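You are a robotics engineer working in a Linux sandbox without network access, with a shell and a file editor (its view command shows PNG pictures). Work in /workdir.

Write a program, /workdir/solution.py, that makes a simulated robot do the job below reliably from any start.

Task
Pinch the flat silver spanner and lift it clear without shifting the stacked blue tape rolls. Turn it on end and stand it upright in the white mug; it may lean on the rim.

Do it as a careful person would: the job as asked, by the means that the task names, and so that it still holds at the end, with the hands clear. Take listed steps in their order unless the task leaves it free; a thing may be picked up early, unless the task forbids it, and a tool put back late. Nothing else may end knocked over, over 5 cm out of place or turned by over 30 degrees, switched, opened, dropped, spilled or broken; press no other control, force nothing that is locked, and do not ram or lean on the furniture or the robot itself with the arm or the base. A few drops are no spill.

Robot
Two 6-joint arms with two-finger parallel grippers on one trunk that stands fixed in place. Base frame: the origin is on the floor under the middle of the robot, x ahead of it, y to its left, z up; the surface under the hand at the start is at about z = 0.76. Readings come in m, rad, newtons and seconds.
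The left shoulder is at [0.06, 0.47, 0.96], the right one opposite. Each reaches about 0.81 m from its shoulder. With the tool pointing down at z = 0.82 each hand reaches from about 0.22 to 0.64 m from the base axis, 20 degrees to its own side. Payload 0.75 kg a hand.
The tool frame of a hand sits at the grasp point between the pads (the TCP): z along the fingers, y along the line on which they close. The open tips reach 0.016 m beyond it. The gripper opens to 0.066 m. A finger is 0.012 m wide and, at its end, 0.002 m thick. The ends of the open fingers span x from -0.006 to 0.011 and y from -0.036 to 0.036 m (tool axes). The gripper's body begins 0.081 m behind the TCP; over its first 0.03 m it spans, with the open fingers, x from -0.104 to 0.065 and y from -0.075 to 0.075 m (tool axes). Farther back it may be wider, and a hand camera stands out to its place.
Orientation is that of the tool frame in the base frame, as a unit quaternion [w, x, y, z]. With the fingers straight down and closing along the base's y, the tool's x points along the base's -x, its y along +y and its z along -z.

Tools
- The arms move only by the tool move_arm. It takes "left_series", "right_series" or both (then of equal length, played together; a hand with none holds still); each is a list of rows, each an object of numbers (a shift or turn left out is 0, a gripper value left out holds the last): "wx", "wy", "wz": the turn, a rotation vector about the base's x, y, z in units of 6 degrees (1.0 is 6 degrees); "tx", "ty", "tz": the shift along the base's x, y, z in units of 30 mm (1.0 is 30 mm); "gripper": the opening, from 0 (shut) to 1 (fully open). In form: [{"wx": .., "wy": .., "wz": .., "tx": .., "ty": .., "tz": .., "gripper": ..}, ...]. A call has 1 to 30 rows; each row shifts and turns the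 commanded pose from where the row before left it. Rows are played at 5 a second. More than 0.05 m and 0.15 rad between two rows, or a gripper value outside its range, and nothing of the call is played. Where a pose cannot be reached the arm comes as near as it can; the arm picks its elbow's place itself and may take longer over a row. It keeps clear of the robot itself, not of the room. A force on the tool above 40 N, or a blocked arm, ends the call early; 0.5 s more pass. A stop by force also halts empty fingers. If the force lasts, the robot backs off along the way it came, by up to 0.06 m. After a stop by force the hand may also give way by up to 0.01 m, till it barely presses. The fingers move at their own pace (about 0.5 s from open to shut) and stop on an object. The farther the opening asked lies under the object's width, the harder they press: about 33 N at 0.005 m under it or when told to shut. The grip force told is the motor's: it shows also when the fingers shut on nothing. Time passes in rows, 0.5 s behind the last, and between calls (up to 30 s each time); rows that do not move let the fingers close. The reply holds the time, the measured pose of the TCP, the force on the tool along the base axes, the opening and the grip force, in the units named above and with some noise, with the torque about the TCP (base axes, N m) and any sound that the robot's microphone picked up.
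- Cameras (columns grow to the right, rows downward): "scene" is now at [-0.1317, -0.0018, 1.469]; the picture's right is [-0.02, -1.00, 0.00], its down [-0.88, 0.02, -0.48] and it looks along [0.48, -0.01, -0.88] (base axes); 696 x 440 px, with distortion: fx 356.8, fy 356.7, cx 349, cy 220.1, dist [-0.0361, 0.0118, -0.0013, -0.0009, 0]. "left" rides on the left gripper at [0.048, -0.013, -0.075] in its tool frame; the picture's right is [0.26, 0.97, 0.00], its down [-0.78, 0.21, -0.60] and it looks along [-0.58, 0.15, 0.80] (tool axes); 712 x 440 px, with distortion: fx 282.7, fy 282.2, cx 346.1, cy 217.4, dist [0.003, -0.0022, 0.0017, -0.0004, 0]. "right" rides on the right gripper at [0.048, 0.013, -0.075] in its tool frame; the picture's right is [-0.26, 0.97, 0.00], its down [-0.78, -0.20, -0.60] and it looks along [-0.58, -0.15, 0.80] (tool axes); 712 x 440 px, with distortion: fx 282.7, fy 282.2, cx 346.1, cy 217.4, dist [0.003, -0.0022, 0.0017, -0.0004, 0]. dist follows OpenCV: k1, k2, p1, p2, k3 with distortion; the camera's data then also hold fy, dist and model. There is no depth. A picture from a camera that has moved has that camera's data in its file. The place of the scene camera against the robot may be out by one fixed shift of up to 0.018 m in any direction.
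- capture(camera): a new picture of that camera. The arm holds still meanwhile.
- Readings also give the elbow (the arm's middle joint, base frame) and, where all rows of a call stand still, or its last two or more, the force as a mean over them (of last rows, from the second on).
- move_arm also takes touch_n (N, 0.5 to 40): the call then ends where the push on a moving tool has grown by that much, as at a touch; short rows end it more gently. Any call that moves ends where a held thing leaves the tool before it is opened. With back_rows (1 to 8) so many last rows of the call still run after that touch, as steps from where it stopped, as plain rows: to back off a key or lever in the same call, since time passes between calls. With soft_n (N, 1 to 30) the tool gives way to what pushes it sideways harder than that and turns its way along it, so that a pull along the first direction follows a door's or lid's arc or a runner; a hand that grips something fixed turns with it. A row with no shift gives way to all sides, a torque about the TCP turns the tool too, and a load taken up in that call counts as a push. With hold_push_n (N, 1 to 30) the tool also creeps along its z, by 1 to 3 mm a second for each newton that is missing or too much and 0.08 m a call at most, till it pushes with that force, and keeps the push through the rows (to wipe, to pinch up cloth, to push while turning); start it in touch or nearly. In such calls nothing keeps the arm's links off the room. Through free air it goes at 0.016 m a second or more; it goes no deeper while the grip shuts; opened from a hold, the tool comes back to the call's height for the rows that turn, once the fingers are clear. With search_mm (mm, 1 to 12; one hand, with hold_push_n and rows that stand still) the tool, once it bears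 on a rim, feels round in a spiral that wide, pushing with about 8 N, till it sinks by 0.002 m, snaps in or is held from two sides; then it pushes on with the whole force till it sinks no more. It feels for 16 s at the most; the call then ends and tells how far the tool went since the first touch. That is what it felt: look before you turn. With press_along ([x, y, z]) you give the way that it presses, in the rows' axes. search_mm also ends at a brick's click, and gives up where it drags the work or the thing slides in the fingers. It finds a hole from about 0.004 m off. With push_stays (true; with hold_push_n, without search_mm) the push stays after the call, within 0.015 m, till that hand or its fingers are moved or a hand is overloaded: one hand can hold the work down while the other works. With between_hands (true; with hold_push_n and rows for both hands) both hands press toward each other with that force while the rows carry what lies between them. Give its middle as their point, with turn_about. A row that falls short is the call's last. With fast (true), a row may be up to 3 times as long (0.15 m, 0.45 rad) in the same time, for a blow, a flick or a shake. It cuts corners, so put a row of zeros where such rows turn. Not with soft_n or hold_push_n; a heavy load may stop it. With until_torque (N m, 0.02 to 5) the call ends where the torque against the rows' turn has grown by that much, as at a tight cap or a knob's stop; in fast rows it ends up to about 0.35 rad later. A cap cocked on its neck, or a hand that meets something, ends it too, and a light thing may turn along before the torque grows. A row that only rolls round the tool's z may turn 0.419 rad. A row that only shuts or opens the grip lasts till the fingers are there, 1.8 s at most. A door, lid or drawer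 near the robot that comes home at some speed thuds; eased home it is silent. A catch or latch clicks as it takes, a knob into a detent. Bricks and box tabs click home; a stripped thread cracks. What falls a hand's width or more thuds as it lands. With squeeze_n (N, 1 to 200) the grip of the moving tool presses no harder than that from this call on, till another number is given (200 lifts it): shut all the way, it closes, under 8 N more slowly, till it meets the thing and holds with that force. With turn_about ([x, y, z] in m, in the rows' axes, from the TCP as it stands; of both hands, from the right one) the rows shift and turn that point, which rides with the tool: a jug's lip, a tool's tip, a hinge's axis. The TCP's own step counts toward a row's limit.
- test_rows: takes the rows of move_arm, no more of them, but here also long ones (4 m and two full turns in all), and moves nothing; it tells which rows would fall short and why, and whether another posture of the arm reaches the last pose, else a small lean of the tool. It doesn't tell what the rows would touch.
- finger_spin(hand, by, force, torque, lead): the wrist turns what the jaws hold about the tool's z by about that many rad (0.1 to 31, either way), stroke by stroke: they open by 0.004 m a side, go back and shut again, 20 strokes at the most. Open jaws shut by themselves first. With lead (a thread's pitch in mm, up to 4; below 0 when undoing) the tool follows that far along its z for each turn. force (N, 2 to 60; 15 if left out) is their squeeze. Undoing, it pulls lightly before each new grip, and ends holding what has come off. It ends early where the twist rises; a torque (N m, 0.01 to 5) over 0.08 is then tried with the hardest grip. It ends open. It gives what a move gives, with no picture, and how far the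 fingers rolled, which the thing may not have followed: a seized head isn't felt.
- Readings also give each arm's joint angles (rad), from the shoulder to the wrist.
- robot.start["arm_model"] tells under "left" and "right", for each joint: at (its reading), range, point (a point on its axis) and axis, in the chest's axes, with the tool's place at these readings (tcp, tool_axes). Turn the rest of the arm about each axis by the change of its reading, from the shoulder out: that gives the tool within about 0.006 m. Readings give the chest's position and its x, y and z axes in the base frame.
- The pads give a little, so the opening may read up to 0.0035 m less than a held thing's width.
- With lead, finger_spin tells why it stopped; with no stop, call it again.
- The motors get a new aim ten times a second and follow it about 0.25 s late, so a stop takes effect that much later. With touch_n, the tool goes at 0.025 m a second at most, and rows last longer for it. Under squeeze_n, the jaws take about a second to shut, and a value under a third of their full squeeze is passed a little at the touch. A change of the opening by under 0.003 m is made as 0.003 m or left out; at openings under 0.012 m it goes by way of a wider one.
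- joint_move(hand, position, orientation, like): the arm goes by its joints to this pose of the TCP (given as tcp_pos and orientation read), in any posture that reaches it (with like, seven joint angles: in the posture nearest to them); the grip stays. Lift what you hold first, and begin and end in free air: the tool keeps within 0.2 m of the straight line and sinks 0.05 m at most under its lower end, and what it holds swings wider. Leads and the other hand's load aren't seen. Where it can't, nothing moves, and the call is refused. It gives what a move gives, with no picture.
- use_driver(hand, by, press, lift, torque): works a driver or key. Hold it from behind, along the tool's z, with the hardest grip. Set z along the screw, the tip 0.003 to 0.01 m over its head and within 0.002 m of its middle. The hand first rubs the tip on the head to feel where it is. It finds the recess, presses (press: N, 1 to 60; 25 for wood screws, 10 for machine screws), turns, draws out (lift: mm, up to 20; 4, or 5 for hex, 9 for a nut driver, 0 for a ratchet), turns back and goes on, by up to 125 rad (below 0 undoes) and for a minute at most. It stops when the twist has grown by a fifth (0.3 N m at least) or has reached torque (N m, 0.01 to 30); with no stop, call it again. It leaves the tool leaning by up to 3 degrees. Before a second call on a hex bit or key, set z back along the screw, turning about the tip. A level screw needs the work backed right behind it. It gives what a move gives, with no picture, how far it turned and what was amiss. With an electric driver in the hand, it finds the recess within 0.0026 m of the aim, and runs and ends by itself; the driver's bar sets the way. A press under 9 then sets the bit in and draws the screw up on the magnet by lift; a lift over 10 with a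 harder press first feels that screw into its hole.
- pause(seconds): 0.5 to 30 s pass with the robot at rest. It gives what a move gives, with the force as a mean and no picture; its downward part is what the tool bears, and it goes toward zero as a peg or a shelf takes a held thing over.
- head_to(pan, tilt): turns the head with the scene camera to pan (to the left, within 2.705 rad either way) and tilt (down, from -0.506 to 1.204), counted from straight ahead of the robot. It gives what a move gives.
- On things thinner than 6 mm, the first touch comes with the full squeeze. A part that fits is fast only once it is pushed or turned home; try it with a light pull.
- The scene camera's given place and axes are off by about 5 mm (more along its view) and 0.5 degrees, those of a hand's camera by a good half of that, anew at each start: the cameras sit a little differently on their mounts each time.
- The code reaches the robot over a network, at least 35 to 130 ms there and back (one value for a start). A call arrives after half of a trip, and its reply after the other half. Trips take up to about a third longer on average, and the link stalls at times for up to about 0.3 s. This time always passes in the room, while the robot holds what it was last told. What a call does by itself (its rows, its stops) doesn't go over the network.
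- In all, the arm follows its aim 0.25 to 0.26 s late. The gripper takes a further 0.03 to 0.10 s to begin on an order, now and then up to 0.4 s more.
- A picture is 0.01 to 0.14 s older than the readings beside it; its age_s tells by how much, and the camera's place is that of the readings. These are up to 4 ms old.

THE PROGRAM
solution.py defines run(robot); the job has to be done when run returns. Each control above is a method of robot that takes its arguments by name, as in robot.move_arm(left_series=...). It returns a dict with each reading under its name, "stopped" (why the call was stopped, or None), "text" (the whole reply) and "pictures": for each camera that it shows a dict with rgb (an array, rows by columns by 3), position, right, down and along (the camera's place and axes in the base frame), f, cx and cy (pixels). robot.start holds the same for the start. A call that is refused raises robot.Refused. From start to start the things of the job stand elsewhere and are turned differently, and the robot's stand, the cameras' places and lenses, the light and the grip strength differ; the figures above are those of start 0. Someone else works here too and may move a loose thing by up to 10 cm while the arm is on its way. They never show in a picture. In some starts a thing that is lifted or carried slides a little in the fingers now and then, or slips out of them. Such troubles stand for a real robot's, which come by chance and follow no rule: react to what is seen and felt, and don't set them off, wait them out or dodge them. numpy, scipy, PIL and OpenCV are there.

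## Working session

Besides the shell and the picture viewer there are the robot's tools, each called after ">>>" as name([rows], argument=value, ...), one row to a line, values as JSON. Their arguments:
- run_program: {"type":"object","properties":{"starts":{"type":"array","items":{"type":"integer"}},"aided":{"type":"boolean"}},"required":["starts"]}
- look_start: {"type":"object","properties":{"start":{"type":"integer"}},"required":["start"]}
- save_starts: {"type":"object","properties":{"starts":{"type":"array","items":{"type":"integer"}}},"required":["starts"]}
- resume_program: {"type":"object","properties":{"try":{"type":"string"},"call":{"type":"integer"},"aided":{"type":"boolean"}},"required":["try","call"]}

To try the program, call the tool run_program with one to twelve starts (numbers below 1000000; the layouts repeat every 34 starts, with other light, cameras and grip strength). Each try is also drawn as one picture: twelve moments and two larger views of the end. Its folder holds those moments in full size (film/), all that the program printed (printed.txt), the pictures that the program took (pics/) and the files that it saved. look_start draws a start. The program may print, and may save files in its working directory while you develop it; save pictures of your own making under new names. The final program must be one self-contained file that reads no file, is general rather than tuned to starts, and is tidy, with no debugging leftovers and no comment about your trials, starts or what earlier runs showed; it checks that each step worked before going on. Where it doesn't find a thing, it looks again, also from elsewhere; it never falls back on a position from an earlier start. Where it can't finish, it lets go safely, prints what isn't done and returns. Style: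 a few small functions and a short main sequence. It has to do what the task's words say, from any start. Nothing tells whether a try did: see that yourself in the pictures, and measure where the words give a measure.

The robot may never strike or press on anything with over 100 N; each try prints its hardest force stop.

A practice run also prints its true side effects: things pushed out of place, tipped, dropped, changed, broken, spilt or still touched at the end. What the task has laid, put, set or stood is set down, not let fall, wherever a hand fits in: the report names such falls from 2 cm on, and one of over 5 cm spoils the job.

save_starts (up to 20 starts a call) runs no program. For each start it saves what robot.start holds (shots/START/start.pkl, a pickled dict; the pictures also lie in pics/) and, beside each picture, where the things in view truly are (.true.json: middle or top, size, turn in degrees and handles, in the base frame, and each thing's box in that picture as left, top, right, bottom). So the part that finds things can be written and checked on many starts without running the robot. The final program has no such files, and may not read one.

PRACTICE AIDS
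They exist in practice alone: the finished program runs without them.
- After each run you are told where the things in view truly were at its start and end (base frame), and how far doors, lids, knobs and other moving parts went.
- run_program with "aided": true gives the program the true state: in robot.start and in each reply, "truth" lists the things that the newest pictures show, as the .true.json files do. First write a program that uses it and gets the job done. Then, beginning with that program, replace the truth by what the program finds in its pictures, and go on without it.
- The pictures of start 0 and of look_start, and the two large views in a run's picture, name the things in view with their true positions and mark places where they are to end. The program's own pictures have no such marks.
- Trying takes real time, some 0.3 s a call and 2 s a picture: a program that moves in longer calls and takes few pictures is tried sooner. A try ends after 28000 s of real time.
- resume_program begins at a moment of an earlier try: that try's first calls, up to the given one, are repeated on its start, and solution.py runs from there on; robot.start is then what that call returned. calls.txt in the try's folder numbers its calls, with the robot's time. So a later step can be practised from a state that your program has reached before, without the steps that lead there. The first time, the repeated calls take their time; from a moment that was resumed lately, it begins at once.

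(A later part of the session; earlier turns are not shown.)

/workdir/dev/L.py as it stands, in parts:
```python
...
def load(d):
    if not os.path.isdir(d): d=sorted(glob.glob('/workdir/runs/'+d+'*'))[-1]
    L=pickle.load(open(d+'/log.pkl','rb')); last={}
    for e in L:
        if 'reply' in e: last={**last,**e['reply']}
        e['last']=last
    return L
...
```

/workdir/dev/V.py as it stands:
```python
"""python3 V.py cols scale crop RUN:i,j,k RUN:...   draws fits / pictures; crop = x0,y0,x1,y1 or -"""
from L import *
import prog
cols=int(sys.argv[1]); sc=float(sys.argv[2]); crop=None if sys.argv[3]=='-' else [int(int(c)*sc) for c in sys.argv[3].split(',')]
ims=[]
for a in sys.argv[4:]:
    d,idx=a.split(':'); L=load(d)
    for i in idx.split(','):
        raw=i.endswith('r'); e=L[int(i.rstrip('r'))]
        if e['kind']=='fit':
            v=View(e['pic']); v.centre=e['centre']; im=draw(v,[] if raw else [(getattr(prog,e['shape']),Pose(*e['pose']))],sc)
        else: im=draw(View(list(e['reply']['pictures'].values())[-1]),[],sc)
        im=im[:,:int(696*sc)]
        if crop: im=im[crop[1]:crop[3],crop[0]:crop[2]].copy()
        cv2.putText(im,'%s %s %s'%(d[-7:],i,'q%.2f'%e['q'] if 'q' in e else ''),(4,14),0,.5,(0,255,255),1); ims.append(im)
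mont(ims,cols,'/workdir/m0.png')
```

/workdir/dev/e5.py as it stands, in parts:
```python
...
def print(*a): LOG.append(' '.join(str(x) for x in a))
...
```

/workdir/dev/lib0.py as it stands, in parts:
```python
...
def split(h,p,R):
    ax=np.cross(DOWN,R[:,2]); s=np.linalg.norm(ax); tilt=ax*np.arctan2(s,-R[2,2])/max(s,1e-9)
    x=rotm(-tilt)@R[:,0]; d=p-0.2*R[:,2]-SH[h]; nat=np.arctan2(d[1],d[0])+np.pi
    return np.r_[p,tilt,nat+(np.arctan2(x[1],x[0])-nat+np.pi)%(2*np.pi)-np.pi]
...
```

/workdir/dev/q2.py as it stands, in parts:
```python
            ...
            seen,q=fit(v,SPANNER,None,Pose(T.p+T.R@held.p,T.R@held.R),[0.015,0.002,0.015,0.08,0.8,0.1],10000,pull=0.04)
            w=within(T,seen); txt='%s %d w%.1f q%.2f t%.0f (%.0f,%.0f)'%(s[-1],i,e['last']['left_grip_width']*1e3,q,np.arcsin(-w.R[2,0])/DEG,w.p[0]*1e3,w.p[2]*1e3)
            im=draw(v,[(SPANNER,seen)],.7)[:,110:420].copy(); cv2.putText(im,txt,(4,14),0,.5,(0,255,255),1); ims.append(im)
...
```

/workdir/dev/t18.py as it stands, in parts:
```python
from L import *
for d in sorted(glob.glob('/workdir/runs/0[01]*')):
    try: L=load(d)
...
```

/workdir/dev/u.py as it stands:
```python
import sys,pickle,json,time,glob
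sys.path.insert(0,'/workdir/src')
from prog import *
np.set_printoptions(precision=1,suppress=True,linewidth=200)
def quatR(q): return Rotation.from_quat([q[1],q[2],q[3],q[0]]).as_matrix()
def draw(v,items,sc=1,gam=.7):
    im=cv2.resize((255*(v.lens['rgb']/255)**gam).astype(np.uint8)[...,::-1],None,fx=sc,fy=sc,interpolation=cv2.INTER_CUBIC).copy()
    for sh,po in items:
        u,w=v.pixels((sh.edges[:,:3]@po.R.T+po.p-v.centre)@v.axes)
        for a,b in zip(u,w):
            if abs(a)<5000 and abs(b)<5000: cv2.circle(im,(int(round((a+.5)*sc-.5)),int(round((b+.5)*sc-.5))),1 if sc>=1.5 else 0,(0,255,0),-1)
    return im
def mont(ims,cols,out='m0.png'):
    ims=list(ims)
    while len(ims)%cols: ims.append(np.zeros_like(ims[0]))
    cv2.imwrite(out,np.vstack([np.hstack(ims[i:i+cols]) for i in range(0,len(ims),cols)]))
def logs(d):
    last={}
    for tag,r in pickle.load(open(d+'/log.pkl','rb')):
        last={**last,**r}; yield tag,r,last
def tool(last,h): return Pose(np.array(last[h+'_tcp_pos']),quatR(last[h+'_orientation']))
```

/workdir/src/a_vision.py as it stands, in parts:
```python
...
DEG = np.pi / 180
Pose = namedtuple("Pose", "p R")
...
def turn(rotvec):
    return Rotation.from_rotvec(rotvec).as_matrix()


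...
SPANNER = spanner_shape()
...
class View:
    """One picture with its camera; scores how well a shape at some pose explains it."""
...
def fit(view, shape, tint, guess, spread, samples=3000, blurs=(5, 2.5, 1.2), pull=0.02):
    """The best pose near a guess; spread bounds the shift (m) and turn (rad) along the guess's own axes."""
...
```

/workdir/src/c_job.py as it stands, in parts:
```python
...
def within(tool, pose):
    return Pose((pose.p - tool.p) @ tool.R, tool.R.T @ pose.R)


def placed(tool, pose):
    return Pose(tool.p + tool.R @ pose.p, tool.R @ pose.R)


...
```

>>> run_program(starts=[25,41,42,43,44,45])

```text
start 25: the program ran to its end; ended at 90 s after 65 calls; force stops 0; side effects: none; picture: runs/020_start25/film.png
truly, at the start (base frame, m): 14 mm spanner middle [0.43, 0.12, 0.812], turned -90.0 degrees; mug top [0.45, -0.1, 0.767], turned -90.0 degrees; masking tape middle [0.43, 0.12, 0.797], turned -90.0 degrees; mug middle [0.45, -0.118, 0.807], turned -90.0 degrees; masking tape middle [0.43, 0.12, 0.772], turned -90.0 degrees; test box switch middle [0.559, 0.1, 0.812], turned to -12.0 degrees (shut -12.0, open 12.0); black test button middle [0.59, 0.122, 0.812], slid to -0.0 (shut 0.0, open 0.002); red reset button middle [0.59, 0.083, 0.812], slid to -0.0 (shut 0.0, open 0.002); cross screwdriver middle [0.55, 0.32, 0.775], turned -96.0 degrees; front test outlet middle [0.567, 0.033, 0.801], slid to -0.0 (shut 0.0, open 0.0); steel washer middle [0.63, 0.22, 0.761], turned -33.0 degrees; rear test outlet middle [0.621, 0.033, 0.801], slid to -0.0 (shut 0.0, open 0.0); steel nut middle [0.65, 0.29, 0.764], turned -59.0 degrees; power strip cord middle [0.618, -0.18, 0.772]; twist tie middle [0.628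, -0.187, 0.776]; steel nut middle [0.675, 0.25, 0.764], turned -33.0 degrees
truly, at the end (base frame, m): 14 mm spanner middle [0.473, -0.095, 0.844], turned 5.0 degrees; mug top [0.449, -0.098, 0.767], turned -93.0 degrees; cross screwdriver middle [0.55, 0.32, 0.775], turned -96.0 degrees; masking tape middle [0.43, 0.12, 0.797], turned -90.0 degrees; masking tape middle [0.43, 0.12, 0.772], turned -90.0 degrees; mug middle [0.448, -0.116, 0.807], turned -93.0 degrees; number 4 strip outlet middle [0.61, -0.368, 0.789], slid to -0.0 (shut 0.0, open 0.0)
truly, parts that move: test box switch turns from -12 (shut) to 12 (open) degrees: -12 at the start, -12 to -12 on the way, -12 at the end; black test button slides from 0 (shut) to 2 (open) mm: -0 at the start, -0 to -0 on the way, -0 at the end; red reset button slides from 0 (shut) to 2 (open) mm: -0 at the start, -0 to -0 on the way, -0 at the end; front test outlet slides from 0 (shut) to 0 (open) mm: -0 at the start, -0 to -0 on the way, -0 at the end; rear test outlet slides from 0 (shut) to 0 (open) mm: -0 at the start, -0 to -0 on the way, -0 at the end; power strip switch turns from -12 (shut) to 12 (open) degrees: -12 at the start, -12 to -12 on the way, -12 at the end; number 4 strip outlet slides from 0 (shut) to 0 (open) mm: -0 at the start, -0 to -0 on the way, -0 at the end; number 1 strip outlet slides from 0 (shut) to 0 (open) mm: -0 at the start, -0 to -0 on the way, -0 at the end
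Done: the spanner stands in the mug.

start 41: the program ran to its end; ended at 388 s after 245 calls; force stops 0; side effects: none; picture: runs/020_start41/film.png
truly, at the start (base frame, m): 14 mm spanner middle [0.38, 0.07, 0.812], turned -90.0 degrees; mug top [0.4, -0.15, 0.767], turned -90.0 degrees; masking tape middle [0.38, 0.07, 0.797], turned -90.0 degrees; masking tape middle [0.38, 0.07, 0.772], turned -90.0 degrees; test box switch middle [0.509, 0.05, 0.812], turned to -12.0 degrees (shut -12.0, open 12.0); mug middle [0.4, -0.168, 0.807], turned -90.0 degrees; black test button middle [0.54, 0.072, 0.812], slid to -0.0 (shut 0.0, open 0.002); red reset button middle [0.54, 0.033, 0.812], slid to -0.0 (shut 0.0, open 0.002); front test outlet middle [0.517, -0.017, 0.801], slid to -0.0 (shut 0.0, open 0.0); rear test outlet middle [0.571, -0.017, 0.801], slid to -0.0 (shut 0.0, open 0.0); cross screwdriver middle [0.5, 0.27, 0.775], turned -96.0 degrees; steel washer middle [0.58, 0.17, 0.761], turned -33.0 degrees; power strip cord middle [0.568, -0.23, 0.772]; twist tie middle [0.578, -0.237, 0.776]; power strip switch middle [0.584, -0.382, 0.8], turned to -12.0 degrees (shut -12.0, open 12.0); number 4 strip outlet middle [0.56, -0.418, 0.789], slid to -0.0 (shut 0.0, open 0.0)
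truly, at the end (base frame, m): 14 mm spanner middle [0.392, 0.008, 0.802], turned -81.0 degrees; mug middle [0.4, -0.168, 0.807], turned -90.0 degrees; cross screwdriver middle [0.5, 0.27, 0.775], turned -96.0 degrees; number 4 strip outlet middle [0.56, -0.418, 0.789], slid to -0.0 (shut 0.0, open 0.0); power strip switch middle [0.584, -0.382, 0.8], turned to -12.0 degrees (shut -12.0, open 12.0); number 5 strip outlet middle [0.571, -0.489, 0.789], slid to -0.0 (shut 0.0, open 0.0); marker pen middle [0.58, 0.4, 0.769], turned -10.0 degrees; power strip middle [0.599, -0.482, 0.779], turned -82.0 degrees; number 1 strip outlet middle [0.618, -0.41, 0.789], slid to -0.0 (shut 0.0, open 0.0); masking tape middle [0.372, 0.071, 0.772], turned -95.0 degrees
truly, parts that move: test box switch turns from -12 (shut) to 12 (open) degrees: -12 at the start, -12 to -12 on the way, -12 at the end; black test button slides from 0 (shut) to 2 (open) mm: -0 at the start, -0 to -0 on the way, -0 at the end; red reset button slides from 0 (shut) to 2 (open) mm: -0 at the start, -0 to -0 on the way, -0 at the end; front test outlet slides from 0 (shut) to 0 (open) mm: -0 at the start, -0 to -0 on the way, -0 at the end; rear test outlet slides from 0 (shut) to 0 (open) mm: -0 at the start, -0 to -0 on the way, -0 at the end; power strip switch turns from -12 (shut) to 12 (open) degrees: -12 at the start, -12 to -12 on the way, -12 at the end; number 4 strip outlet slides from 0 (shut) to 0 (open) mm: -0 at the start, -0 to -0 on the way, -0 at the end; number 1 strip outlet slides from 0 (shut) to 0 (open) mm: -0 at the start, -0 to -0 on the way, -0 at the end
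Setback: the spanner has swung round in the pinch.
Setback: the spanner has swung round in the pinch.
Setback: the spanner has swung round in the pinch.
Setback: the spanner has swung round in the pinch.
Setback: no camera shows the spanner together with the mug and the tape.
Setback: no camera shows the spanner together with the mug and the tape.
Not done: the spanner is not seen standing in the mug.

start 42: the program ran to its end; ended at 87 s after 56 calls; force stops 0; side effects: none; picture: runs/020_start42/film.png
truly, at the start (base frame, m): 14 mm spanner middle [0.38, 0.12, 0.812], turned -90.0 degrees; mug top [0.4, -0.1, 0.767], turned -90.0 degrees; masking tape middle [0.38, 0.12, 0.797], turned -90.0 degrees; masking tape middle [0.38, 0.12, 0.772], turned -90.0 degrees; mug middle [0.4, -0.118, 0.807], turned -90.0 degrees; test box switch middle [0.509, 0.1, 0.812], turned to -12.0 degrees (shut -12.0, open 12.0); black test button middle [0.54, 0.122, 0.812], slid to -0.0 (shut 0.0, open 0.002); red reset button middle [0.54, 0.083, 0.812], slid to -0.0 (shut 0.0, open 0.002); front test outlet middle [0.517, 0.033, 0.801], slid to -0.0 (shut 0.0, open 0.0); rear test outlet middle [0.571, 0.033, 0.801], slid to -0.0 (shut 0.0, open 0.0); cross screwdriver middle [0.5, 0.32, 0.775], turned -96.0 degrees; power strip cord middle [0.568, -0.18, 0.772]; steel washer middle [0.58, 0.22, 0.761], turned -33.0 degrees; twist tie middle [0.578, -0.187, 0.776]; steel nut middle [0.6, 0.29, 0.764], turned -59.0 degrees; power strip switch middle [0.584, -0.332, 0.8], turned to -12.0 degrees (shut -12.0, open 12.0)
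truly, at the end (base frame, m): 14 mm spanner middle [0.415, -0.095, 0.844], turned -38.0 degrees; mug top [0.397, -0.078, 0.767], turned -110.0 degrees; cross screwdriver middle [0.5, 0.32, 0.775], turned -96.0 degrees; masking tape middle [0.38, 0.12, 0.797], turned -90.0 degrees; number 4 strip outlet middle [0.56, -0.368, 0.789], slid to -0.0 (shut 0.0, open 0.0); number 5 strip outlet middle [0.571, -0.439, 0.789], slid to -0.0 (shut 0.0, open 0.0); power strip switch middle [0.584, -0.332, 0.8], turned to -12.0 degrees (shut -12.0, open 12.0); masking tape middle [0.38, 0.12, 0.772], turned -90.0 degrees; mug middle [0.391, -0.095, 0.807], turned -110.0 degrees; number 6 strip outlet middle [0.581, -0.51, 0.789], slid to -0.0 (shut 0.0, open 0.0); marker pen middle [0.58, 0.45, 0.769], turned -10.0 degrees; power strip middle [0.599, -0.432, 0.779], turned -82.0 degrees; hour button middle [0.554, -0.595, 0.786], slid to -0.0 (shut 0.0, open 0.002)
truly, parts that move: test box switch turns from -12 (shut) to 12 (open) degrees: -12 at the start, -12 to -12 on the way, -12 at the end; black test button slides from 0 (shut) to 2 (open) mm: -0 at the start, -0 to -0 on the way, -0 at the end; red reset button slides from 0 (shut) to 2 (open) mm: -0 at the start, -0 to -0 on the way, -0 at the end; front test outlet slides from 0 (shut) to 0 (open) mm: -0 at the start, -0 to -0 on the way, -0 at the end; rear test outlet slides from 0 (shut) to 0 (open) mm: -0 at the start, -0 to -0 on the way, -0 at the end; power strip switch turns from -12 (shut) to 12 (open) degrees: -12 at the start, -12 to -12 on the way, -12 at the end; number 4 strip outlet slides from 0 (shut) to 0 (open) mm: -0 at the start, -0 to -0 on the way, -0 at the end; number 5 strip outlet slides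 from 0 (shut) to 0 (open) mm: -0 at the start, -0 to -0 on the way, -0 at the end
Done: the spanner stands in the mug.

start 43: the program ran to its end; ended at 89 s after 60 calls; force stops 0; side effects: none; picture: runs/020_start43/film.png
truly, at the start (base frame, m): 14 mm spanner middle [0.38, 0.12, 0.812], turned -90.0 degrees; mug top [0.4, -0.1, 0.767], turned -90.0 degrees; masking tape middle [0.38, 0.12, 0.797], turned -90.0 degrees; masking tape middle [0.38, 0.12, 0.772], turned -90.0 degrees; test box switch middle [0.509, 0.1, 0.812], turned to -12.0 degrees (shut -12.0, open 12.0); black test button middle [0.54, 0.122, 0.812], slid to -0.0 (shut 0.0, open 0.002); red reset button middle [0.54, 0.083, 0.812], slid to -0.0 (shut 0.0, open 0.002); mug middle [0.4, -0.118, 0.807], turned -90.0 degrees; front test outlet middle [0.517, 0.033, 0.801], slid to -0.0 (shut 0.0, open 0.0); rear test outlet middle [0.571, 0.033, 0.801], slid to -0.0 (shut 0.0, open 0.0); steel washer middle [0.58, 0.22, 0.761], turned -33.0 degrees; cross screwdriver middle [0.5, 0.32, 0.775], turned -96.0 degrees; steel nut middle [0.6, 0.29, 0.764], turned -59.0 degrees; steel nut middle [0.625, 0.25, 0.764], turned -33.0 degrees; power strip cord middle [0.568, -0.18, 0.772]; twist tie middle [0.578, -0.187, 0.776]
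truly, at the end (base frame, m): 14 mm spanner middle [0.423, -0.107, 0.844], turned -26.0 degrees; mug top [0.401, -0.097, 0.767], turned -91.0 degrees; cross screwdriver middle [0.5, 0.32, 0.775], turned -96.0 degrees; masking tape middle [0.38, 0.12, 0.797], turned -90.0 degrees; number 4 strip outlet middle [0.56, -0.368, 0.789], slid to -0.0 (shut 0.0, open 0.0); number 5 strip outlet middle [0.571, -0.439, 0.789], slid to -0.0 (shut 0.0, open 0.0); masking tape middle [0.38, 0.12, 0.772], turned -90.0 degrees; mug middle [0.401, -0.115, 0.807], turned -91.0 degrees; power strip switch middle [0.584, -0.332, 0.8], turned to -12.0 degrees (shut -12.0, open 12.0); number 6 strip outlet middle [0.581, -0.51, 0.789], slid to -0.0 (shut 0.0, open 0.0); marker pen middle [0.58, 0.45, 0.769], turned -10.0 degrees; power strip middle [0.599, -0.432, 0.779], turned -82.0 degrees
truly, parts that move: test box switch turns from -12 (shut) to 12 (open) degrees: -12 at the start, -12 to -12 on the way, -12 at the end; black test button slides from 0 (shut) to 2 (open) mm: -0 at the start, -0 to -0 on the way, -0 at the end; red reset button slides from 0 (shut) to 2 (open) mm: -0 at the start, -0 to -0 on the way, -0 at the end; front test outlet slides from 0 (shut) to 0 (open) mm: -0 at the start, -0 to -0 on the way, -0 at the end; rear test outlet slides from 0 (shut) to 0 (open) mm: -0 at the start, -0 to -0 on the way, -0 at the end; power strip switch turns from -12 (shut) to 12 (open) degrees: -12 at the start, -12 to -12 on the way, -12 at the end; number 4 strip outlet slides from 0 (shut) to 0 (open) mm: -0 at the start, -0 to -0 on the way, -0 at the end; number 5 strip outlet slides from 0 (shut) to 0 (open) mm: -0 at the start, -0 to -0 on the way, -0 at the end
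Done: the spanner stands in the mug.

start 44: the program ran to its end; ended at 72 s after 55 calls; force stops 0; side effects: none; picture: runs/020_start44/film.png
truly, at the start (base frame, m): 14 mm spanner middle [0.38, 0.02, 0.812], turned -90.0 degrees; mug top [0.4, -0.2, 0.767], turned -90.0 degrees; masking tape middle [0.38, 0.02, 0.797], turned -90.0 degrees; masking tape middle [0.38, 0.02, 0.772], turned -90.0 degrees; mug middle [0.4, -0.218, 0.807], turned -90.0 degrees; test box switch middle [0.509, 0.0, 0.812], turned to -12.0 degrees (shut -12.0, open 12.0); black test button middle [0.54, 0.022, 0.812], slid to -0.0 (shut 0.0, open 0.002); red reset button middle [0.54, -0.017, 0.812], slid to -0.0 (shut 0.0, open 0.002); front test outlet middle [0.517, -0.067, 0.801], slid to -0.0 (shut 0.0, open 0.0); cross screwdriver middle [0.5, 0.22, 0.775], turned -96.0 degrees; steel washer middle [0.58, 0.12, 0.761], turned -33.0 degrees; rear test outlet middle [0.571, -0.067, 0.801], slid to -0.0 (shut 0.0, open 0.0); power strip cord middle [0.568, -0.28, 0.772]; twist tie middle [0.578, -0.287, 0.776]; steel nut middle [0.6, 0.19, 0.764], turned -59.0 degrees; steel nut middle [0.625, 0.15, 0.764], turned -33.0 degrees
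truly, at the end (base frame, m): 14 mm spanner middle [0.423, -0.195, 0.844], turned 8.0 degrees; mug top [0.399, -0.197, 0.767], turned -94.0 degrees; mug middle [0.397, -0.215, 0.807], turned -94.0 degrees; number 4 strip outlet middle [0.56, -0.468, 0.789], slid to -0.0 (shut 0.0, open 0.0); cross screwdriver middle [0.5, 0.22, 0.775], turned -96.0 degrees; power strip switch middle [0.584, -0.432, 0.8], turned to -12.0 degrees (shut -12.0, open 12.0); number 5 strip outlet middle [0.571, -0.539, 0.789], slid to -0.0 (shut 0.0, open 0.0); marker pen middle [0.58, 0.35, 0.769], turned -10.0 degrees; power strip cord middle [0.568, -0.28, 0.772]; twist tie middle [0.578, -0.287, 0.776]
truly, parts that move: test box switch turns from -12 (shut) to 12 (open) degrees: -12 at the start, -12 to -12 on the way, -12 at the end; black test button slides from 0 (shut) to 2 (open) mm: -0 at the start, -0 to -0 on the way, -0 at the end; red reset button slides from 0 (shut) to 2 (open) mm: -0 at the start, -0 to -0 on the way, -0 at the end; front test outlet slides from 0 (shut) to 0 (open) mm: -0 at the start, -0 to -0 on the way, -0 at the end; rear test outlet slides from 0 (shut) to 0 (open) mm: -0 at the start, -0 to -0 on the way, -0 at the end; power strip switch turns from -12 (shut) to 12 (open) degrees: -12 at the start, -12 to -12 on the way, -12 at the end; number 4 strip outlet slides from 0 (shut) to 0 (open) mm: -0 at the start, -0 to -0 on the way, -0 at the end; number 5 strip outlet slides from 0 (shut) to 0 (open) mm: -0 at the start, -0 to -0 on the way, -0 at the end
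Done: the spanner stands in the mug.

start 45: the program ran to its end; ended at 91 s after 60 calls; force stops 0; side effects: none; picture: runs/020_start45/film.png
truly, at the start (base frame, m): 14 mm spanner middle [0.38, 0.12, 0.812], turned -90.0 degrees; mug top [0.4, -0.1, 0.767], turned -90.0 degrees; mug middle [0.4, -0.118, 0.807], turned -90.0 degrees; masking tape middle [0.38, 0.12, 0.797], turned -90.0 degrees; masking tape middle [0.38, 0.12, 0.772], turned -90.0 degrees; test box switch middle [0.509, 0.1, 0.812], turned to -12.0 degrees (shut -12.0, open 12.0); black test button middle [0.54, 0.122, 0.812], slid to -0.0 (shut 0.0, open 0.002); front test outlet middle [0.517, 0.033, 0.801], slid to -0.0 (shut 0.0, open 0.0); cross screwdriver middle [0.5, 0.32, 0.775], turned -96.0 degrees; power strip cord middle [0.568, -0.18, 0.772]; twist tie middle [0.578, -0.187, 0.776]; steel washer middle [0.58, 0.22, 0.761], turned -33.0 degrees; rear test outlet middle [0.571, 0.033, 0.801], slid to -0.0 (shut 0.0, open 0.0); steel nut middle [0.6, 0.29, 0.764], turned -59.0 degrees; steel nut middle [0.625, 0.25, 0.764], turned -33.0 degrees; power strip switch middle [0.584, -0.332, 0.8], turned to -12.0 degrees (shut -12.0, open 12.0)
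truly, at the end (base frame, m): 14 mm spanner middle [0.429, -0.118, 0.858], turned -30.0 degrees; mug top [0.4, -0.1, 0.767], turned -90.0 degrees; cross screwdriver middle [0.5, 0.32, 0.775], turned -96.0 degrees; masking tape middle [0.38, 0.12, 0.797], turned -90.0 degrees; number 4 strip outlet middle [0.56, -0.368, 0.789], slid to -0.0 (shut 0.0, open 0.0); number 5 strip outlet middle [0.571, -0.439, 0.789], slid to -0.0 (shut 0.0, open 0.0); mug middle [0.4, -0.118, 0.807], turned -90.0 degrees; masking tape middle [0.38, 0.12, 0.772], turned -90.0 degrees; power strip switch middle [0.584, -0.332, 0.8], turned to -12.0 degrees (shut -12.0, open 12.0); marker pen middle [0.58, 0.45, 0.769], turned -10.0 degrees; number 6 strip outlet middle [0.581, -0.51, 0.789], slid to -0.0 (shut 0.0, open 0.0); power strip middle [0.599, -0.432, 0.779], turned -82.0 degrees
truly, parts that move: test box switch turns from -12 (shut) to 12 (open) degrees: -12 at the start, -12 to -12 on the way, -12 at the end; black test button slides from 0 (shut) to 2 (open) mm: -0 at the start, -0 to -0 on the way, -0 at the end; front test outlet slides from 0 (shut) to 0 (open) mm: -0 at the start, -0 to -0 on the way, -0 at the end; rear test outlet slides from 0 (shut) to 0 (open) mm: -0 at the start, -0 to -0 on the way, -0 at the end; power strip switch turns from -12 (shut) to 12 (open) degrees: -12 at the start, -12 to -12 on the way, -12 at the end; number 4 strip outlet slides from 0 (shut) to 0 (open) mm: -0 at the start, -0 to -0 on the way, -0 at the end; number 1 strip outlet slides from 0 (shut) to 0 (open) mm: -0 at the start, -0 to -0 on the way, -0 at the end; number 5 strip outlet slides from 0 (shut) to 0 (open) mm: -0 at the start, -0 to -0 on the way, -0 at the end
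Done: the spanner stands in the mug.
```

```bash
cd /workdir/dev; OMP_NUM_THREADS=1 python3 L.py 020_start41 | grep -v "FINGERS\|TAPE" | head -90 | cut -c1-120
```

```text
1 3s park/travel l 14 [ 262  398 1068] w66.0 F [ 8 -5  7] 
2 4s move/step l 1 [ 260  401 1060] w66.0 F [ 9 -4  7] 
3 6s park/travel r 7 [ 264 -399 1061] w66.0 F [11  5  4] 
6   fit MUG q1.09 [ 405 -146  855] tool [-140.7  253.   206.7] axis 
8   fit SPANNER q0.73 [384  74 812] tool [-120.1  471.9  251.1] axis [   3 -100   -1]
9   fit SPANNER q0.00 [ 531 -230  765] tool [-267.8  168.1  296. ] axis [ 97 -26   0]
10   fit JAW_END q0.00 [ 402 -179  856] tool [-138.   219.8  205.4] axis 
11 16s sight_mug/travel l 30 [ 455 -107  998] w66.0 F [-11  22   0] 
12 17s sight_mug/travel l 2 [ 424 -151  982] w66.0 F [-9 23  2] 
13 18s move/step l 1 [ 424 -158  990] w66.0 F [-6 17  2] 
16   fit MUG q1.04 [ 407 -151  861] tool [-128.9    3.1   17.6] axis 
17 25s straddle/travel l 30 [439 -15 907] w66.0 F [-3  5 -3] 
18 29s straddle/travel l 16 [381  20 894] w66.0 F [  7 -10  -4] 
19 30s move/step l 1 [383  22 911] w66.0 F [ 18 -28   3] 
23   fit SPANNER q0.87 [386  74 812] tool [-43.7  -2.9 103.7] axis [100   1  -5]
24 32s straddle/grip l 3 [384  23 912] w30.0 F [ 17 -26   2] 
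25 33s move/step l 5 [384  64 871] w30.0 F [ 15 -21  -2] 
28   fit SPANNER q0.90 [383  75 810] tool [-3.8  2.1 61.5] axis [100   2  -9]
29 35s move/step l 3 [386  64 854] w30.0 F [ 7 -8  3] 
30 36s move/step l 2 [383  64 842] w30.0 F [-1  1  4] 
31 36s move/step l 1 [381  65 834] w30.0 F [-14  18   0] 
34   fit SPANNER q0.92 [382  73 811] tool [-5.4  0.2 24.5] axis [100   0  -9]
35 38s move/step l 1 [382  62 827] w30.0 F [-3  5  4] 
38   fit SPANNER q0.89 [382  73 810] tool [-9.1  1.9 18.1] axis [100   0  -9]
39 39s feel_down/step l 1 [383  61 825] w30.0 F [ 2 -4  6] 
40 40s feel_down/step l 1 [383  60 822] w30.0 F [ 2 -3  5] 
41 40s feel_down/step l 1 [382  60 818] w30.0 F [ 3 -3  6] 
42 41s feel_down/step l 1 [382  61 814] w30.0 F [ 3 -3  5] 
43 42s feel_down/step l 1 [382  61 812] w30.0 F [ 4 -3  6] 
44 43s feel_down/step l 1 [382  61 810] w30.0 F [ 3 -3  5] 
45 44s feel_down/step l 1 [382  61 806] w30.0 F [ 0 -1  4] 
48   fit SPANNER q0.86 [382  73 811] tool [-12.4   0.6  -3.7] axis [100   0  -9]
49 45s pinch_and_lift/grip l 3 [382  61 805] w10.3 F [ 2 -3  7] 
50 47s pinch_and_lift/step l 5 [378  66 834] w10.3 F [ 2 -2 -9] 
52   fit SPANNER q0.39 [379  80 839] tool [-15.3   0.4  -2.9] axis [100  -1  -9]
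53 49s rise/step l 6 [382  61 938] w10.3 F [-1  1 -9] 
54 56s turn_over_mug/travel l 30 [475 -60 987] w9.7 F [-4  7  1] 
55 60s turn_over_mug/travel l 17 [ 429 -167 1014] w9.7 F [ 2 -5  1] 
56 60s move/step l 1 [ 423 -169  983] w9.7 F [  8 -21  -4] 
57 61s move/step l 1 [ 426 -166  984] w9.7 F [-1 -2 -9] 
58 62s move/step l 1 [ 427 -166 1000] w9.7 F [ 0 -2 -8] 
60   fit SPANNER q0.21 [ 421 -162  992] tool [-10.    0.8  -5. ] axis [100   0  -8]
61 69s clear_hand/travel l 30 [449   7 940] w9.7 F [ 15 -24  -2] 
62 73s clear_hand/travel l 16 [380  62 934] w9.7 F [ 16 -22   0] 
63 74s move/step l 2 [382  63 923] w9.7 F [  9 -12   3] 
64 75s move/step l 1 [382  61 918] w9.7 F [-1  1  3] 
65 75s move/step l 1 [382  60 912] w9.7 F [ 4 -2  4] 
66 78s move/step l 8 [380  60 826] w9.7 F [ 3 -3  4] 
67 78s feel_down/step l 1 [379  60 823] w9.7 F [ 3 -4  5] 
68 79s feel_down/step l 1 [379  59 819] w9.7 F [ 3 -3  4] 
69 80s feel_down/step l 1 [379  60 816] w9.7 F [ 2 -2  4] 
70 81s feel_down/step l 1 [379  60 814] w9.7 F [ 3 -4  5] 
71 82s feel_down/step l 1 [379  59 810] w9.7 F [ 2 -3  4] 
72 82s feel_down/step l 1 [379  60 807] w9.7 F [ 3 -3  4] 
73 83s feel_down/step l 1 [379  59 804] w9.7 F [ 1 -2  4] 
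74 84s feel_down/step l 1 [380  59 803] w9.9 F [ 3 -3  7] 
75 85s feel_down/step l 1 [380  59 802] w9.7 F [  6 -10  12] 
76 86s clear_hand/grip l 3 [380  59 799] w29.7 F [ 2 -3  6] 
77 88s rise/step l 5 [375  66 823] w29.8 F [-1  2 -7] 
78 90s rise/step l 9 [ 380   57 1021] w29.8 F [-17  24 -10] 
79 94s park/travel l 15 [ 262  400 1064] w65.8 F [10 -5  6] 
81   fit MUG q1.09 [ 405 -146  855] tool [-147.4 -546.   204.3] axis 
83   fit SPANNER q0.73 [382  70 812] tool [-126.6 -329.9  248. ] axis [   3 -100    0]
84   fit SPANNER q0.59 [420  81 765] tool [-166.3 -319.   293.7] axis [   1 -100    0]
85   fit JAW_END q0.00 [ 426 -155  842] tool [-169.2 -555.5  217. ] axis 
86 103s sight_mug/travel l 30 [ 467  -88 1007] w65.8 F [-10  22   0] 
87 104s sight_mug/travel l 3 [ 424 -152  982] w65.8 F [-9 24  1] 
88 105s move/step l 1 [ 424 -159  990] w65.8 F [0 0 4] 
91   fit MUG q1.02 [ 403 -151  860] tool [-131.6    4.4   14.3] axis 
92 112s straddle/travel l 30 [436 -16 911] w65.8 F [-10  18  -4] 
93 116s straddle/travel l 16 [377  19 895] w65.8 F [ 18 -27   0] 
94 116s move/step l 1 [379  20 910] w65.8 F [ 18 -26   2] 
98   fit SPANNER q0.88 [385  70 812] tool [-41.3  -6.  102.8] axis [100   1  -7]
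99 118s straddle/grip l 3 [380  20 911] w29.8 F [ 19 -28   2] 
100 120s move/step l 5 [383  60 870] w29.8 F [ 14 -22  -1] 
103   fit SPANNER q0.89 [381  70 811] tool [-3.   3.1 59.9] axis [100   2  -9]
104 121s move/step l 3 [383  59 854] w29.8 F [ 6 -8  3] 
105 122s move/step l 2 [381  60 843] w29.8 F [-2  3  4] 
106 123s move/step l 1 [380  61 835] w29.8 F [-13  18   0] 
109   fit SPANNER q0.86 [380  69 810] tool [-5.7  0.8 25.2] axis [100   0  -9]
110 124s move/step l 1 [378  60 824] w29.8 F [-12  16   3] 
113   fit SPANNER q0.84 [379  70 810] tool [-8.5 -0.9 15.8] axis [100   0  -9]
114 126s feel_down/step l 1 [378  59 822] w29.8 F [-9 13  3] 
115 126s feel_down/step l 1 [378  59 818] w29.8 F [-11  15   3] 
116 127s feel_down/step l 1 [379  58 817] w29.8 F [-6 10  3] 
117 128s feel_down/step l 1 [379  58 813] w29.8 F [-12  16   2] 
118 129s feel_down/step l 1 [379  58 811] w29.8 F [-5  9  4] 
119 129s feel_down/step l 1 [379  57 809] w29.8 F [-3  6  3] 
120 130s feel_down/step l 1 [379  57 807] w29.8 F [-2  2  5] 
123   fit SPANNER q0.88 [379  70 811] tool [-14.1   0.9  -2.2] axis [100  -1  -9]Exception ignored on flushing sys.stdout:
BrokenPipeError: [Errno 32] Broken pipe
```

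```bash
cd /workdir/dev; OMP_NUM_THREADS=1 python3 L.py 020_start42 | grep -v "FINGERS\|TAPE" | tail -42 | cut -c1-120
```

```text
33 38s move/step l 2 [378 109 829] w29.9 F [ 2 -2  5] 
36   fit SPANNER q1.04 [378 122 811] tool [-12.6   0.2  19.1] axis [100   0  -7]
37 39s move/step l 1 [378 111 825] w29.9 F [ 2 -3  5] 
40   fit SPANNER q1.02 [378 122 811] tool [-10.1   0.7  14.5] axis [100   1  -9]
41 40s feel_down/step l 1 [378 111 821] w29.9 F [ 1 -2  6] 
42 41s feel_down/step l 1 [378 111 820] w29.9 F [ 4 -3  5] 
43 42s feel_down/step l 1 [379 111 816] w29.9 F [ 2 -3  5] 
44 43s feel_down/step l 1 [378 111 813] w29.9 F [ 2 -2  6] 
45 44s feel_down/step l 1 [378 111 810] w29.9 F [ 4 -2  5] 
46 44s feel_down/step l 1 [378 111 807] w29.9 F [ 3 -2  6] 
49   fit SPANNER q0.99 [378 123 811] tool [-11.5   0.1  -3.2] axis [100   0  -9]
50 46s pinch_and_lift/grip l 3 [378 112 807] w10.6 F [-2  2  7] 
51 48s pinch_and_lift/step l 5 [373 116 838] w10.6 F [ -1   0 -10] 
53   fit SPANNER q0.58 [374 126 845] tool [-10.5  -0.2  -6.2] axis [ 99   0 -12]
54 50s rise/step l 6 [377 112 938] w10.6 F [ 0  0 -9] 
55 57s turn_over_mug/travel l 30 [467   5 978] w9.9 F [-11  19  -3] 
56 60s turn_over_mug/travel l 15 [ 430 -102 1008] w9.2 F [ 2 -4  4] 
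57 61s move/step l 2 [ 424 -102  982] w9.2 F [ 2 -8  3] 
59   fit SPANNER q0.48 [410 -94 978] tool [ -8.8  -1.1 -13.7] axis [ 99   0 -15]
60   fit MUG q0.87 [401 -87 854] tool [-129.8   -0.7   13.3] axis 
61 64s move/step l 6 [ 441 -104  921] w9.2 F [-8 18  4] 
62 64s move/step l 1 [ 443 -110  921] w9.2 F [-11  20   3] 
64   fit SPANNER q0.48 [ 429 -101  919] tool [ -7.9  -1.  -14.6] axis [ 99   0 -15]
65 66s move/step l 5 [ 443 -110  867] w9.2 F [-6 14  5] 
67   fit SPANNER q0.57 [ 429 -101  867] tool [ -5.4  -1.7 -15.5] axis [ 99   0 -15]
68 68s feel_down/step l 1 [ 443 -109  864] w9.2 F [-4 12  6] 
69 68s feel_down/step l 1 [ 443 -109  862] w9.2 F [-3 12  6] 
70 69s feel_down/step l 1 [ 443 -109  859] w9.2 F [-5 12  7] 
71 70s feel_down/step l 1 [ 443 -110  858] w9.2 F [-6 14  7] 
72 71s feel_down/step l 1 [ 443 -110  858] w9.2 F [-4  9  8] 
73 73s stand_in_mug/grip l 3 [ 442 -111  858] w17.2 F [-1  1  0] 
74 74s stand_in_mug/grip l 3 [ 440 -113  859] w65.3 F [ 1 -6 -1] 
75 75s stand_in_mug/step l 2 [ 441 -108  857] w65.6 F [ 3 -9 -8] 
76 77s stand_in_mug/step l 5 [386 -81 927] w65.6 F [  8 -19  -8] 
77 78s rise/step l 4 [386 -82 994] w65.6 F [ 1  0 -9] 
78 85s park/travel l 30 [ 302  388 1089] w65.6 F [11 -5  6] 
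79 86s park/travel l 3 [ 263  398 1093] w65.6 F [10 -4  5] 
80 87s move/step l 2 [ 257  401 1062] w65.6 F [10 -3  6] 
82   fit MUG q1.01 [407 -78 855] tool [-147.6 -480.9  204.5] axis 
84   fit SPANNER q0.25 [431  99 812] tool [-173.6 -303.8  247.6] axis [10 99  0]
85   fit SPANNER q0.41 [ 534 -132  765] tool [-274.9 -535.8  293.3] axis [-95 -30  -1]
86   fit JAW_END q0.87 [ 427 -104  856] tool [-167.8 -507.3  203.2] axis 
```

```bash
cd /workdir/dev; OMP_NUM_THREADS=1 python3 L.py 020_start41 > /tmp/l41; grep -n "check\|pinch_and\|turn_over\|clear_hand/grip" /tmp/l41 | cut -d: -f2- | cut -c1-100 | tail -22; OMP_NUM_THREADS=1 python3 - <<'E'
from L import *
L=load('020_start41')
print([(i,round(e['q'],2)) for i,e in enumerate(L) if e['kind']=='fit' and 'check_held' in e['who']])
print([(i,e['shape'],round(e['q'],2)) for i,e in enumerate(L) if e['kind']=='fit' and 'survey' in e['who']][-36:])
E
OMP_NUM_THREADS=1 python3 V.py 3 1 130,0,580,440 020_start41:52,60,60r 020_start42:60,64,67
```

```text
49 45s pinch_and_lift/grip l 3 [382  61 805] w10.3 F [ 2 -3  7] 
50 47s pinch_and_lift/step l 5 [378  66 834] w10.3 F [ 2 -2 -9] 
54 56s turn_over_mug/travel l 30 [475 -60 987] w9.7 F [-4  7  1] 
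55 60s turn_over_mug/travel l 17 [ 429 -167 1014] w9.7 F [ 2 -5  1] 
76 86s clear_hand/grip l 3 [380  59 799] w29.7 F [ 2 -3  6] 
124 132s pinch_and_lift/grip l 3 [379  57 806] w10.6 F [-5  6  5] 
125 134s pinch_and_lift/step l 5 [376  61 834] w10.6 F [ -1   1 -10] 
129 142s turn_over_mug/travel l 30 [475 -61 989] w9.6 F [-5 10  0] 
130 146s turn_over_mug/travel l 17 [ 426 -168  996] w9.6 F [  6 -17  -3] 
151 173s clear_hand/grip l 3 [382  53 795] w29.8 F [0 2 6] 
201 218s pinch_and_lift/grip l 3 [382  47 807] w10.9 F [ 4 -5  6] 
202 220s pinch_and_lift/step l 5 [377  53 833] w10.9 F [ 1 -1 -8] 
206 229s turn_over_mug/travel l 30 [462 -66 979] w10.0 F [-7 16 -1] 
207 233s turn_over_mug/travel l 16 [ 430 -163  985] w10.0 F [ 10 -31  -4] 
231 261s clear_hand/grip l 3 [384  44 794] w29.8 F [ 4 -4  8] 
280 308s pinch_and_lift/grip l 3 [385  33 806] w10.5 F [-8 11  6] 
281 310s pinch_and_lift/step l 5 [381  39 829] w10.5 F [-1  2 -9] 
286 320s turn_over_mug/travel l 30 [466 -71 975] w9.7 F [  5 -11   2] 
287 324s turn_over_mug/travel l 16 [ 430 -164  980] w9.5 F [ 11 -32  -5] 
310 351s clear_hand/grip l 3 [391  27 800] w29.7 F [-1  5 11] 
[(52, 0.39), (60, 0.21), (127, 0.43), (132, 0.23), (204, 0.44), (210, 0.21), (283, 0.39), (290, 0.23)]
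[(6, 'MUG', 1.09), (7, 'TAPE', 0.89), (8, 'SPANNER', 0.73), (9, 'SPANNER', 0.0), (10, 'JAW_END', 0.0), (81, 'MUG', 1.09), (82, 'TAPE', 0.92), (83, 'SPANNER', 0.73), (84, 'SPANNER', 0.59), (85, 'JAW_END', 0.0), (156, 'MUG', 1.09), (157, 'TAPE', 0.9), (158, 'SPANNER', 0.71), (159, 'SPANNER', 0.47), (160, 'JAW_END', 0.0), (236, 'MUG', 1.09), (237, 'TAPE', 0.91), (238, 'SPANNER', 0.71), (239, 'SPANNER', 0.68), (240, 'JAW_END', 0.0), (315, 'MUG', 1.09), (316, 'TAPE', 0.62), (319, 'FINGERS', 0.9), (321, 'MUG', 0.48), (322, 'TAPE', 0.57), (325, 'FINGERS', 0.96), (327, 'MUG', 1.0), (328, 'TAPE', 0.47), (330, 'MUG', 1.1), (331, 'TAPE', 0.63), (334, 'FINGERS', 0.85), (336, 'MUG', 0.48), (337, 'TAPE', 0.59), (340, 'FINGERS', 0.95), (342, 'MUG', 0.96), (343, 'TAPE', 0.47)]
```

View /workdir/m0.png

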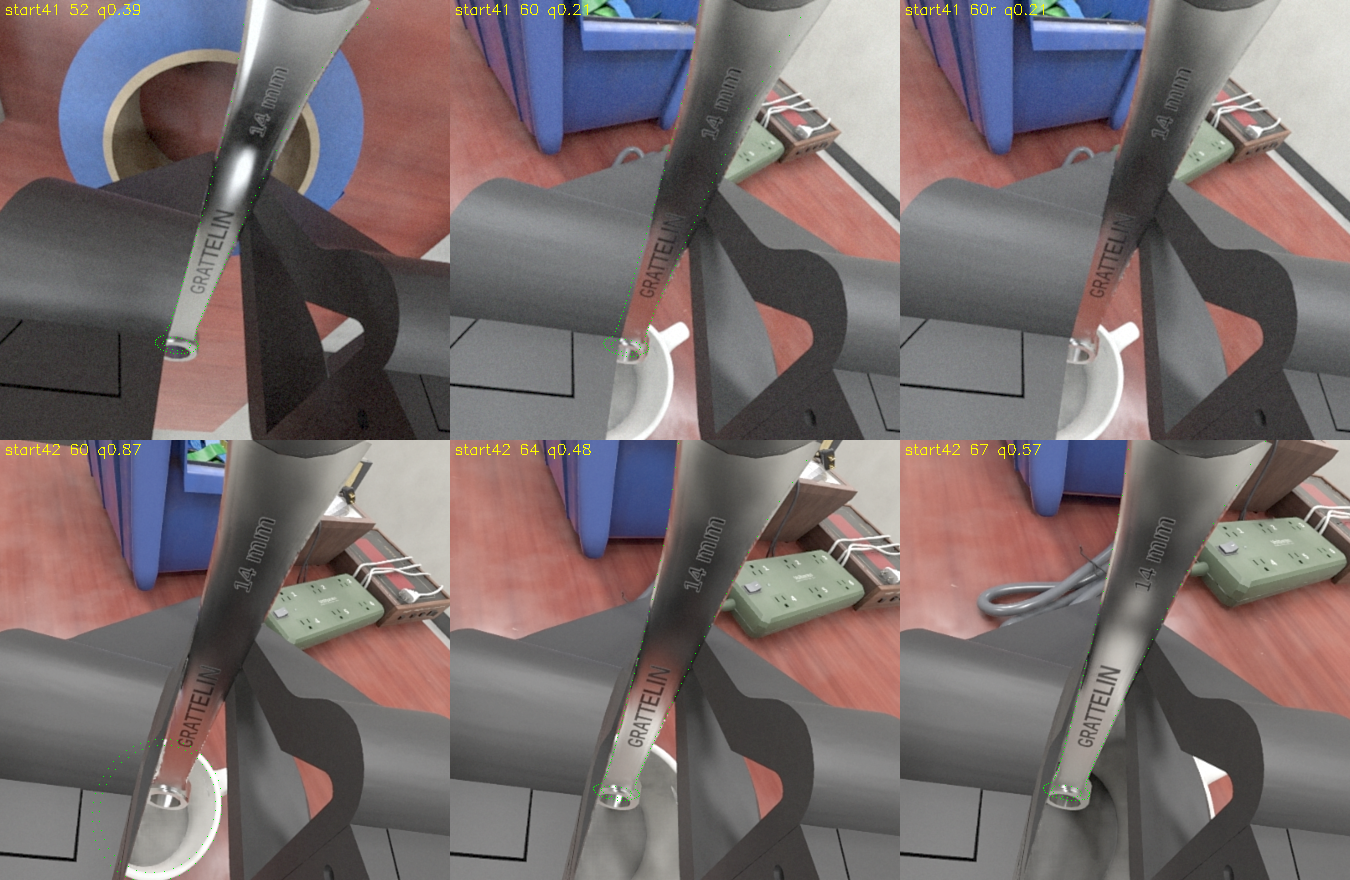

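```bash
cd /workdir/dev; cat > t20.py <<'E'
from L import *
cases=[]
for d in sorted(glob.glob('/workdir/runs/0[12]*')):
    try: L=load(d)
    except Exception: continue
    prev=None
    for i,e in enumerate(L):
        if e['kind']=='fit' and e['shape']=='SPANNER' and ('held' in e['who']):
            h='left' if np.linalg.norm(np.array(e['pic']['position'])-e['last']['left_tcp_pos'])<.12 else 'right'
            T=tool(e['last'],h); w=within(T,Pose(*e['pose']))
            g=Pose(*e['guess']) if 'guess' in e else (placed(T,prev) if prev else placed(T,w))
            cases.append(dict(d=d[-11:].strip('/'),i=i,pic=e['pic'],centre=e['centre'],T=T,guess=g,q=e['q'],w=e['last'][h+'_grip_width'],h=h))
            prev=w
pickle.dump([{**c,'T':tuple(c['T']),'guess':tuple(c['guess'])} for c in cases],open('/tmp/held.pkl','wb'))
print(len(cases),np.percentile([c['q'] for c in cases],[5,10,25,50,90])*100)
print([(c['d'],c['i'],round(c['q'],2),round(c['w']*1000,1)) for c in cases if c['q']<.36])
E
OMP_NUM_THREADS=1 python3 t20.py
```

```text
112 [32.7 38.  42.2 47.1 58. ]
[('017_start13', 60, 0.32, 11.0), ('017_start13', 67, 0.29, 11.0), ('017_start13', 72, 0.33, 11.0), ('019_start29', 68, 0.34, 11.6), ('020_start41', 60, 0.21, 9.7), ('020_start41', 132, 0.23, 9.6), ('020_start41', 210, 0.21, 10.0), ('020_start41', 290, 0.23, 8.9), ('020_start43', 59, 0.35, 10.4)]
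```

```bash
cd /workdir/dev; cat > t21.py <<'E'
from L import *
out=[]
for d in sorted(glob.glob('/workdir/runs/0[01]*')):
    if int(d.split('/')[-1][:3])>15: continue
    try: L=load(d)
    except Exception: continue
    for i,e in enumerate(L):
        if e['kind']=='capture' and e['args']['camera']!='scene':
            h=e['args']['camera']; w=e['last'][h+'_grip_width']
            if w<.016:
                f=[x for x in L[:i] if x['kind']=='fit' and x['shape']=='FINGERS']
                if not f: continue
                f=max(f,key=lambda x:x['q']); T0=tool(f['last'],h); T=tool(e['last'],h)
                pic=e['reply']['pictures'][h]; v=View(pic); v.centre+=T.R@((T0.p-f['pose'][0])@T0.R)
                g=placed(T,Pose(np.array([-.011,0,-.003]),turn(Y*.09)))
                s,q=fit(v,SPANNER,None,g,[0.02, 0.002, 0.022, 0.08, 0.6, 0.1], 9000, pull=0.04); ww=within(T,s)
                print(d[-10:],i,'w%.1f q%.2f'%(w*1000,q),(ww.p*1000).round(),round(np.arcsin(ww.R[2,0])/DEG)) if q<.36 else 0
                if q<.36: out.append(dict(d=d[-10:],i=i,pic=pic,centre=v.centre,T=tuple(T),guess=tuple(g),q=q,w=w,h=h))
pickle.dump(out,open('/tmp/neg.pkl','wb'))
mont([cv2.putText(draw(View(c['pic']),[],.4)[:,40:240].copy(),'%d'%k,(3,14),0,.5,(0,255,255)) for k,c in enumerate(out)][:28],7,'/workdir/m0.png')
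E
OMP_NUM_THREADS=1 python3 t21.py
```

```text
014_start9 279 w12.9 q0.30 [ 3. -1. 18.] -10
```

View /workdir/m0.png

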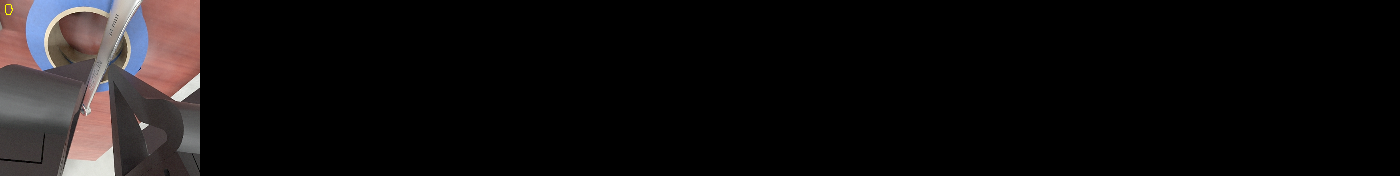

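```bash
cd /workdir/dev; for d in ../runs/0[01]*; do echo -n "$(basename $d):$(ls $d/pics 2>/dev/null| grep -c png):$(test -f $d/log.pkl && echo L) "; done | cut -c1-900; echo; grep -il "swung\|slipped\|lost" ../runs/*/printed.txt | tr '\n' ' '; OMP_NUM_THREADS=1 python3 - <<'E'
from u import *
for d in sorted(glob.glob('/workdir/runs/0[01]*/log.pkl')):
    if int(d.split('/')[-2][:3])>15: continue
    L=pickle.load(open(d,'rb'))
    if isinstance(L[0],dict):
        c=[(i,round(e['reply'][e['args']['camera']+'_grip_width']*1000,1)) for i,e in enumerate(L) if e['kind']=='capture' and e['args']['camera']!='scene' and e['reply'][e['args']['camera']+'_grip_width']<.016]
        print(d.split('/')[-2],len(c),sum(e['kind']=='fit' and e['shape']=='FINGERS' for e in L),end='; ')
E
```

```text
003_start1:22:L 004_start1:9: 005_start1:9: 006_start1:21:L 007_start1:20:L 008_start1:20:L 009_start1:6: 010_start1:32:L 011_start1:35:L 011_start2:35:L 011_start3:35:L 011_start4:35:L 012_start10:41:L 012_start5:41:L 012_start6:41:L 012_start7:41:L 012_start8:41:L 012_start9:32:L 013_start5:22:L 013_start6:20:L 013_start9:33:L 014_start5:81:L 014_start9:65:L 015_start5:131:L 015_start6:123:L 015_start8:107:L 015_start9:90:L 016_start0:8:L 017_start10:29:L 017_start12:29:L 017_start13:29:L 017_start20:31:L 017_start21:29:L 017_start9:29:L 018_start12:12:L 019_start14:29:L 019_start15:27:L 019_start16:27:L 019_start17:27:L 019_start18:29:L 019_start19:29:L 019_start22:27:L 019_start23:27:L 019_start24:29:L 019_start25:20:L 019_start29:29:L 019_start31:33:L 

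../runs/012_start9/printed.txt ../runs/019_start25/printed.txt ../runs/020_start41/printed.txt Traceback (most recent call last):
  File "<stdin>", line 6, in <module>
KeyError: 'left_grip_width'
```

```bash
cd /workdir/dev; cat > t21.py <<'E'
from L import *
out=[];allq=[]
for d in sorted(glob.glob('/workdir/runs/01[2345]*')):
    L=load(d); n=0
    for i,e in enumerate(L):
        if e['kind']=='capture' and e['args']['camera']!='scene':
            h=e['args']['camera']; w=e['last'][h+'_grip_width']
            if w<.016:
                n+=1
                if n%3!=1 and d.split('/')[-1][:3]=='015': continue
                f=[x for x in L[:i] if x['kind']=='fit' and x['shape']=='FINGERS']
                f=max(f,key=lambda x:x['q']); T0=tool(f['last'],h); T=tool(e['last'],h)
                pic=e['reply']['pictures'][h]; v=View(pic); v.centre+=T.R@((T0.p-f['pose'][0])@T0.R)
                g=placed(T,Pose(np.array([-.011,0,-.003]),turn(Y*.09)))
                s,q=fit(v,SPANNER,None,g,[0.02, 0.002, 0.022, 0.08, 0.6, 0.1], 9000, pull=0.04); ww=within(T,s); allq.append(q)
                if q<.42 or w<.004: out.append(dict(d=d[-10:],i=i,pic=pic,centre=v.centre,T=tuple(T),guess=tuple(g),q=q,w=w,h=h,im=draw(v,[(SPANNER,s)],.5)))
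print(len(allq),len(out))
out.sort(key=lambda c:c['q'])
pickle.dump(out,open('/tmp/neg.pkl','wb'))
mont([cv2.putText(c['im'][:,70:270].copy(),'%d q%.2f w%.0f'%(k,c['q'],c['w']*1e3),(3,14),0,.5,(0,255,255)) for k,c in enumerate(out)][:14],7,'/workdir/m0.png')
E
OMP_NUM_THREADS=1 python3 t21.py
```

```text
Traceback (most recent call last):
  File "/workdir/dev/t21.py", line 4, in <module>
    L=load(d); n=0
  File "/workdir/dev/L.py", line 9, in load
    e['last']=last
    ~^^^^^^^^
TypeError: 'tuple' object does not support item assignment
```

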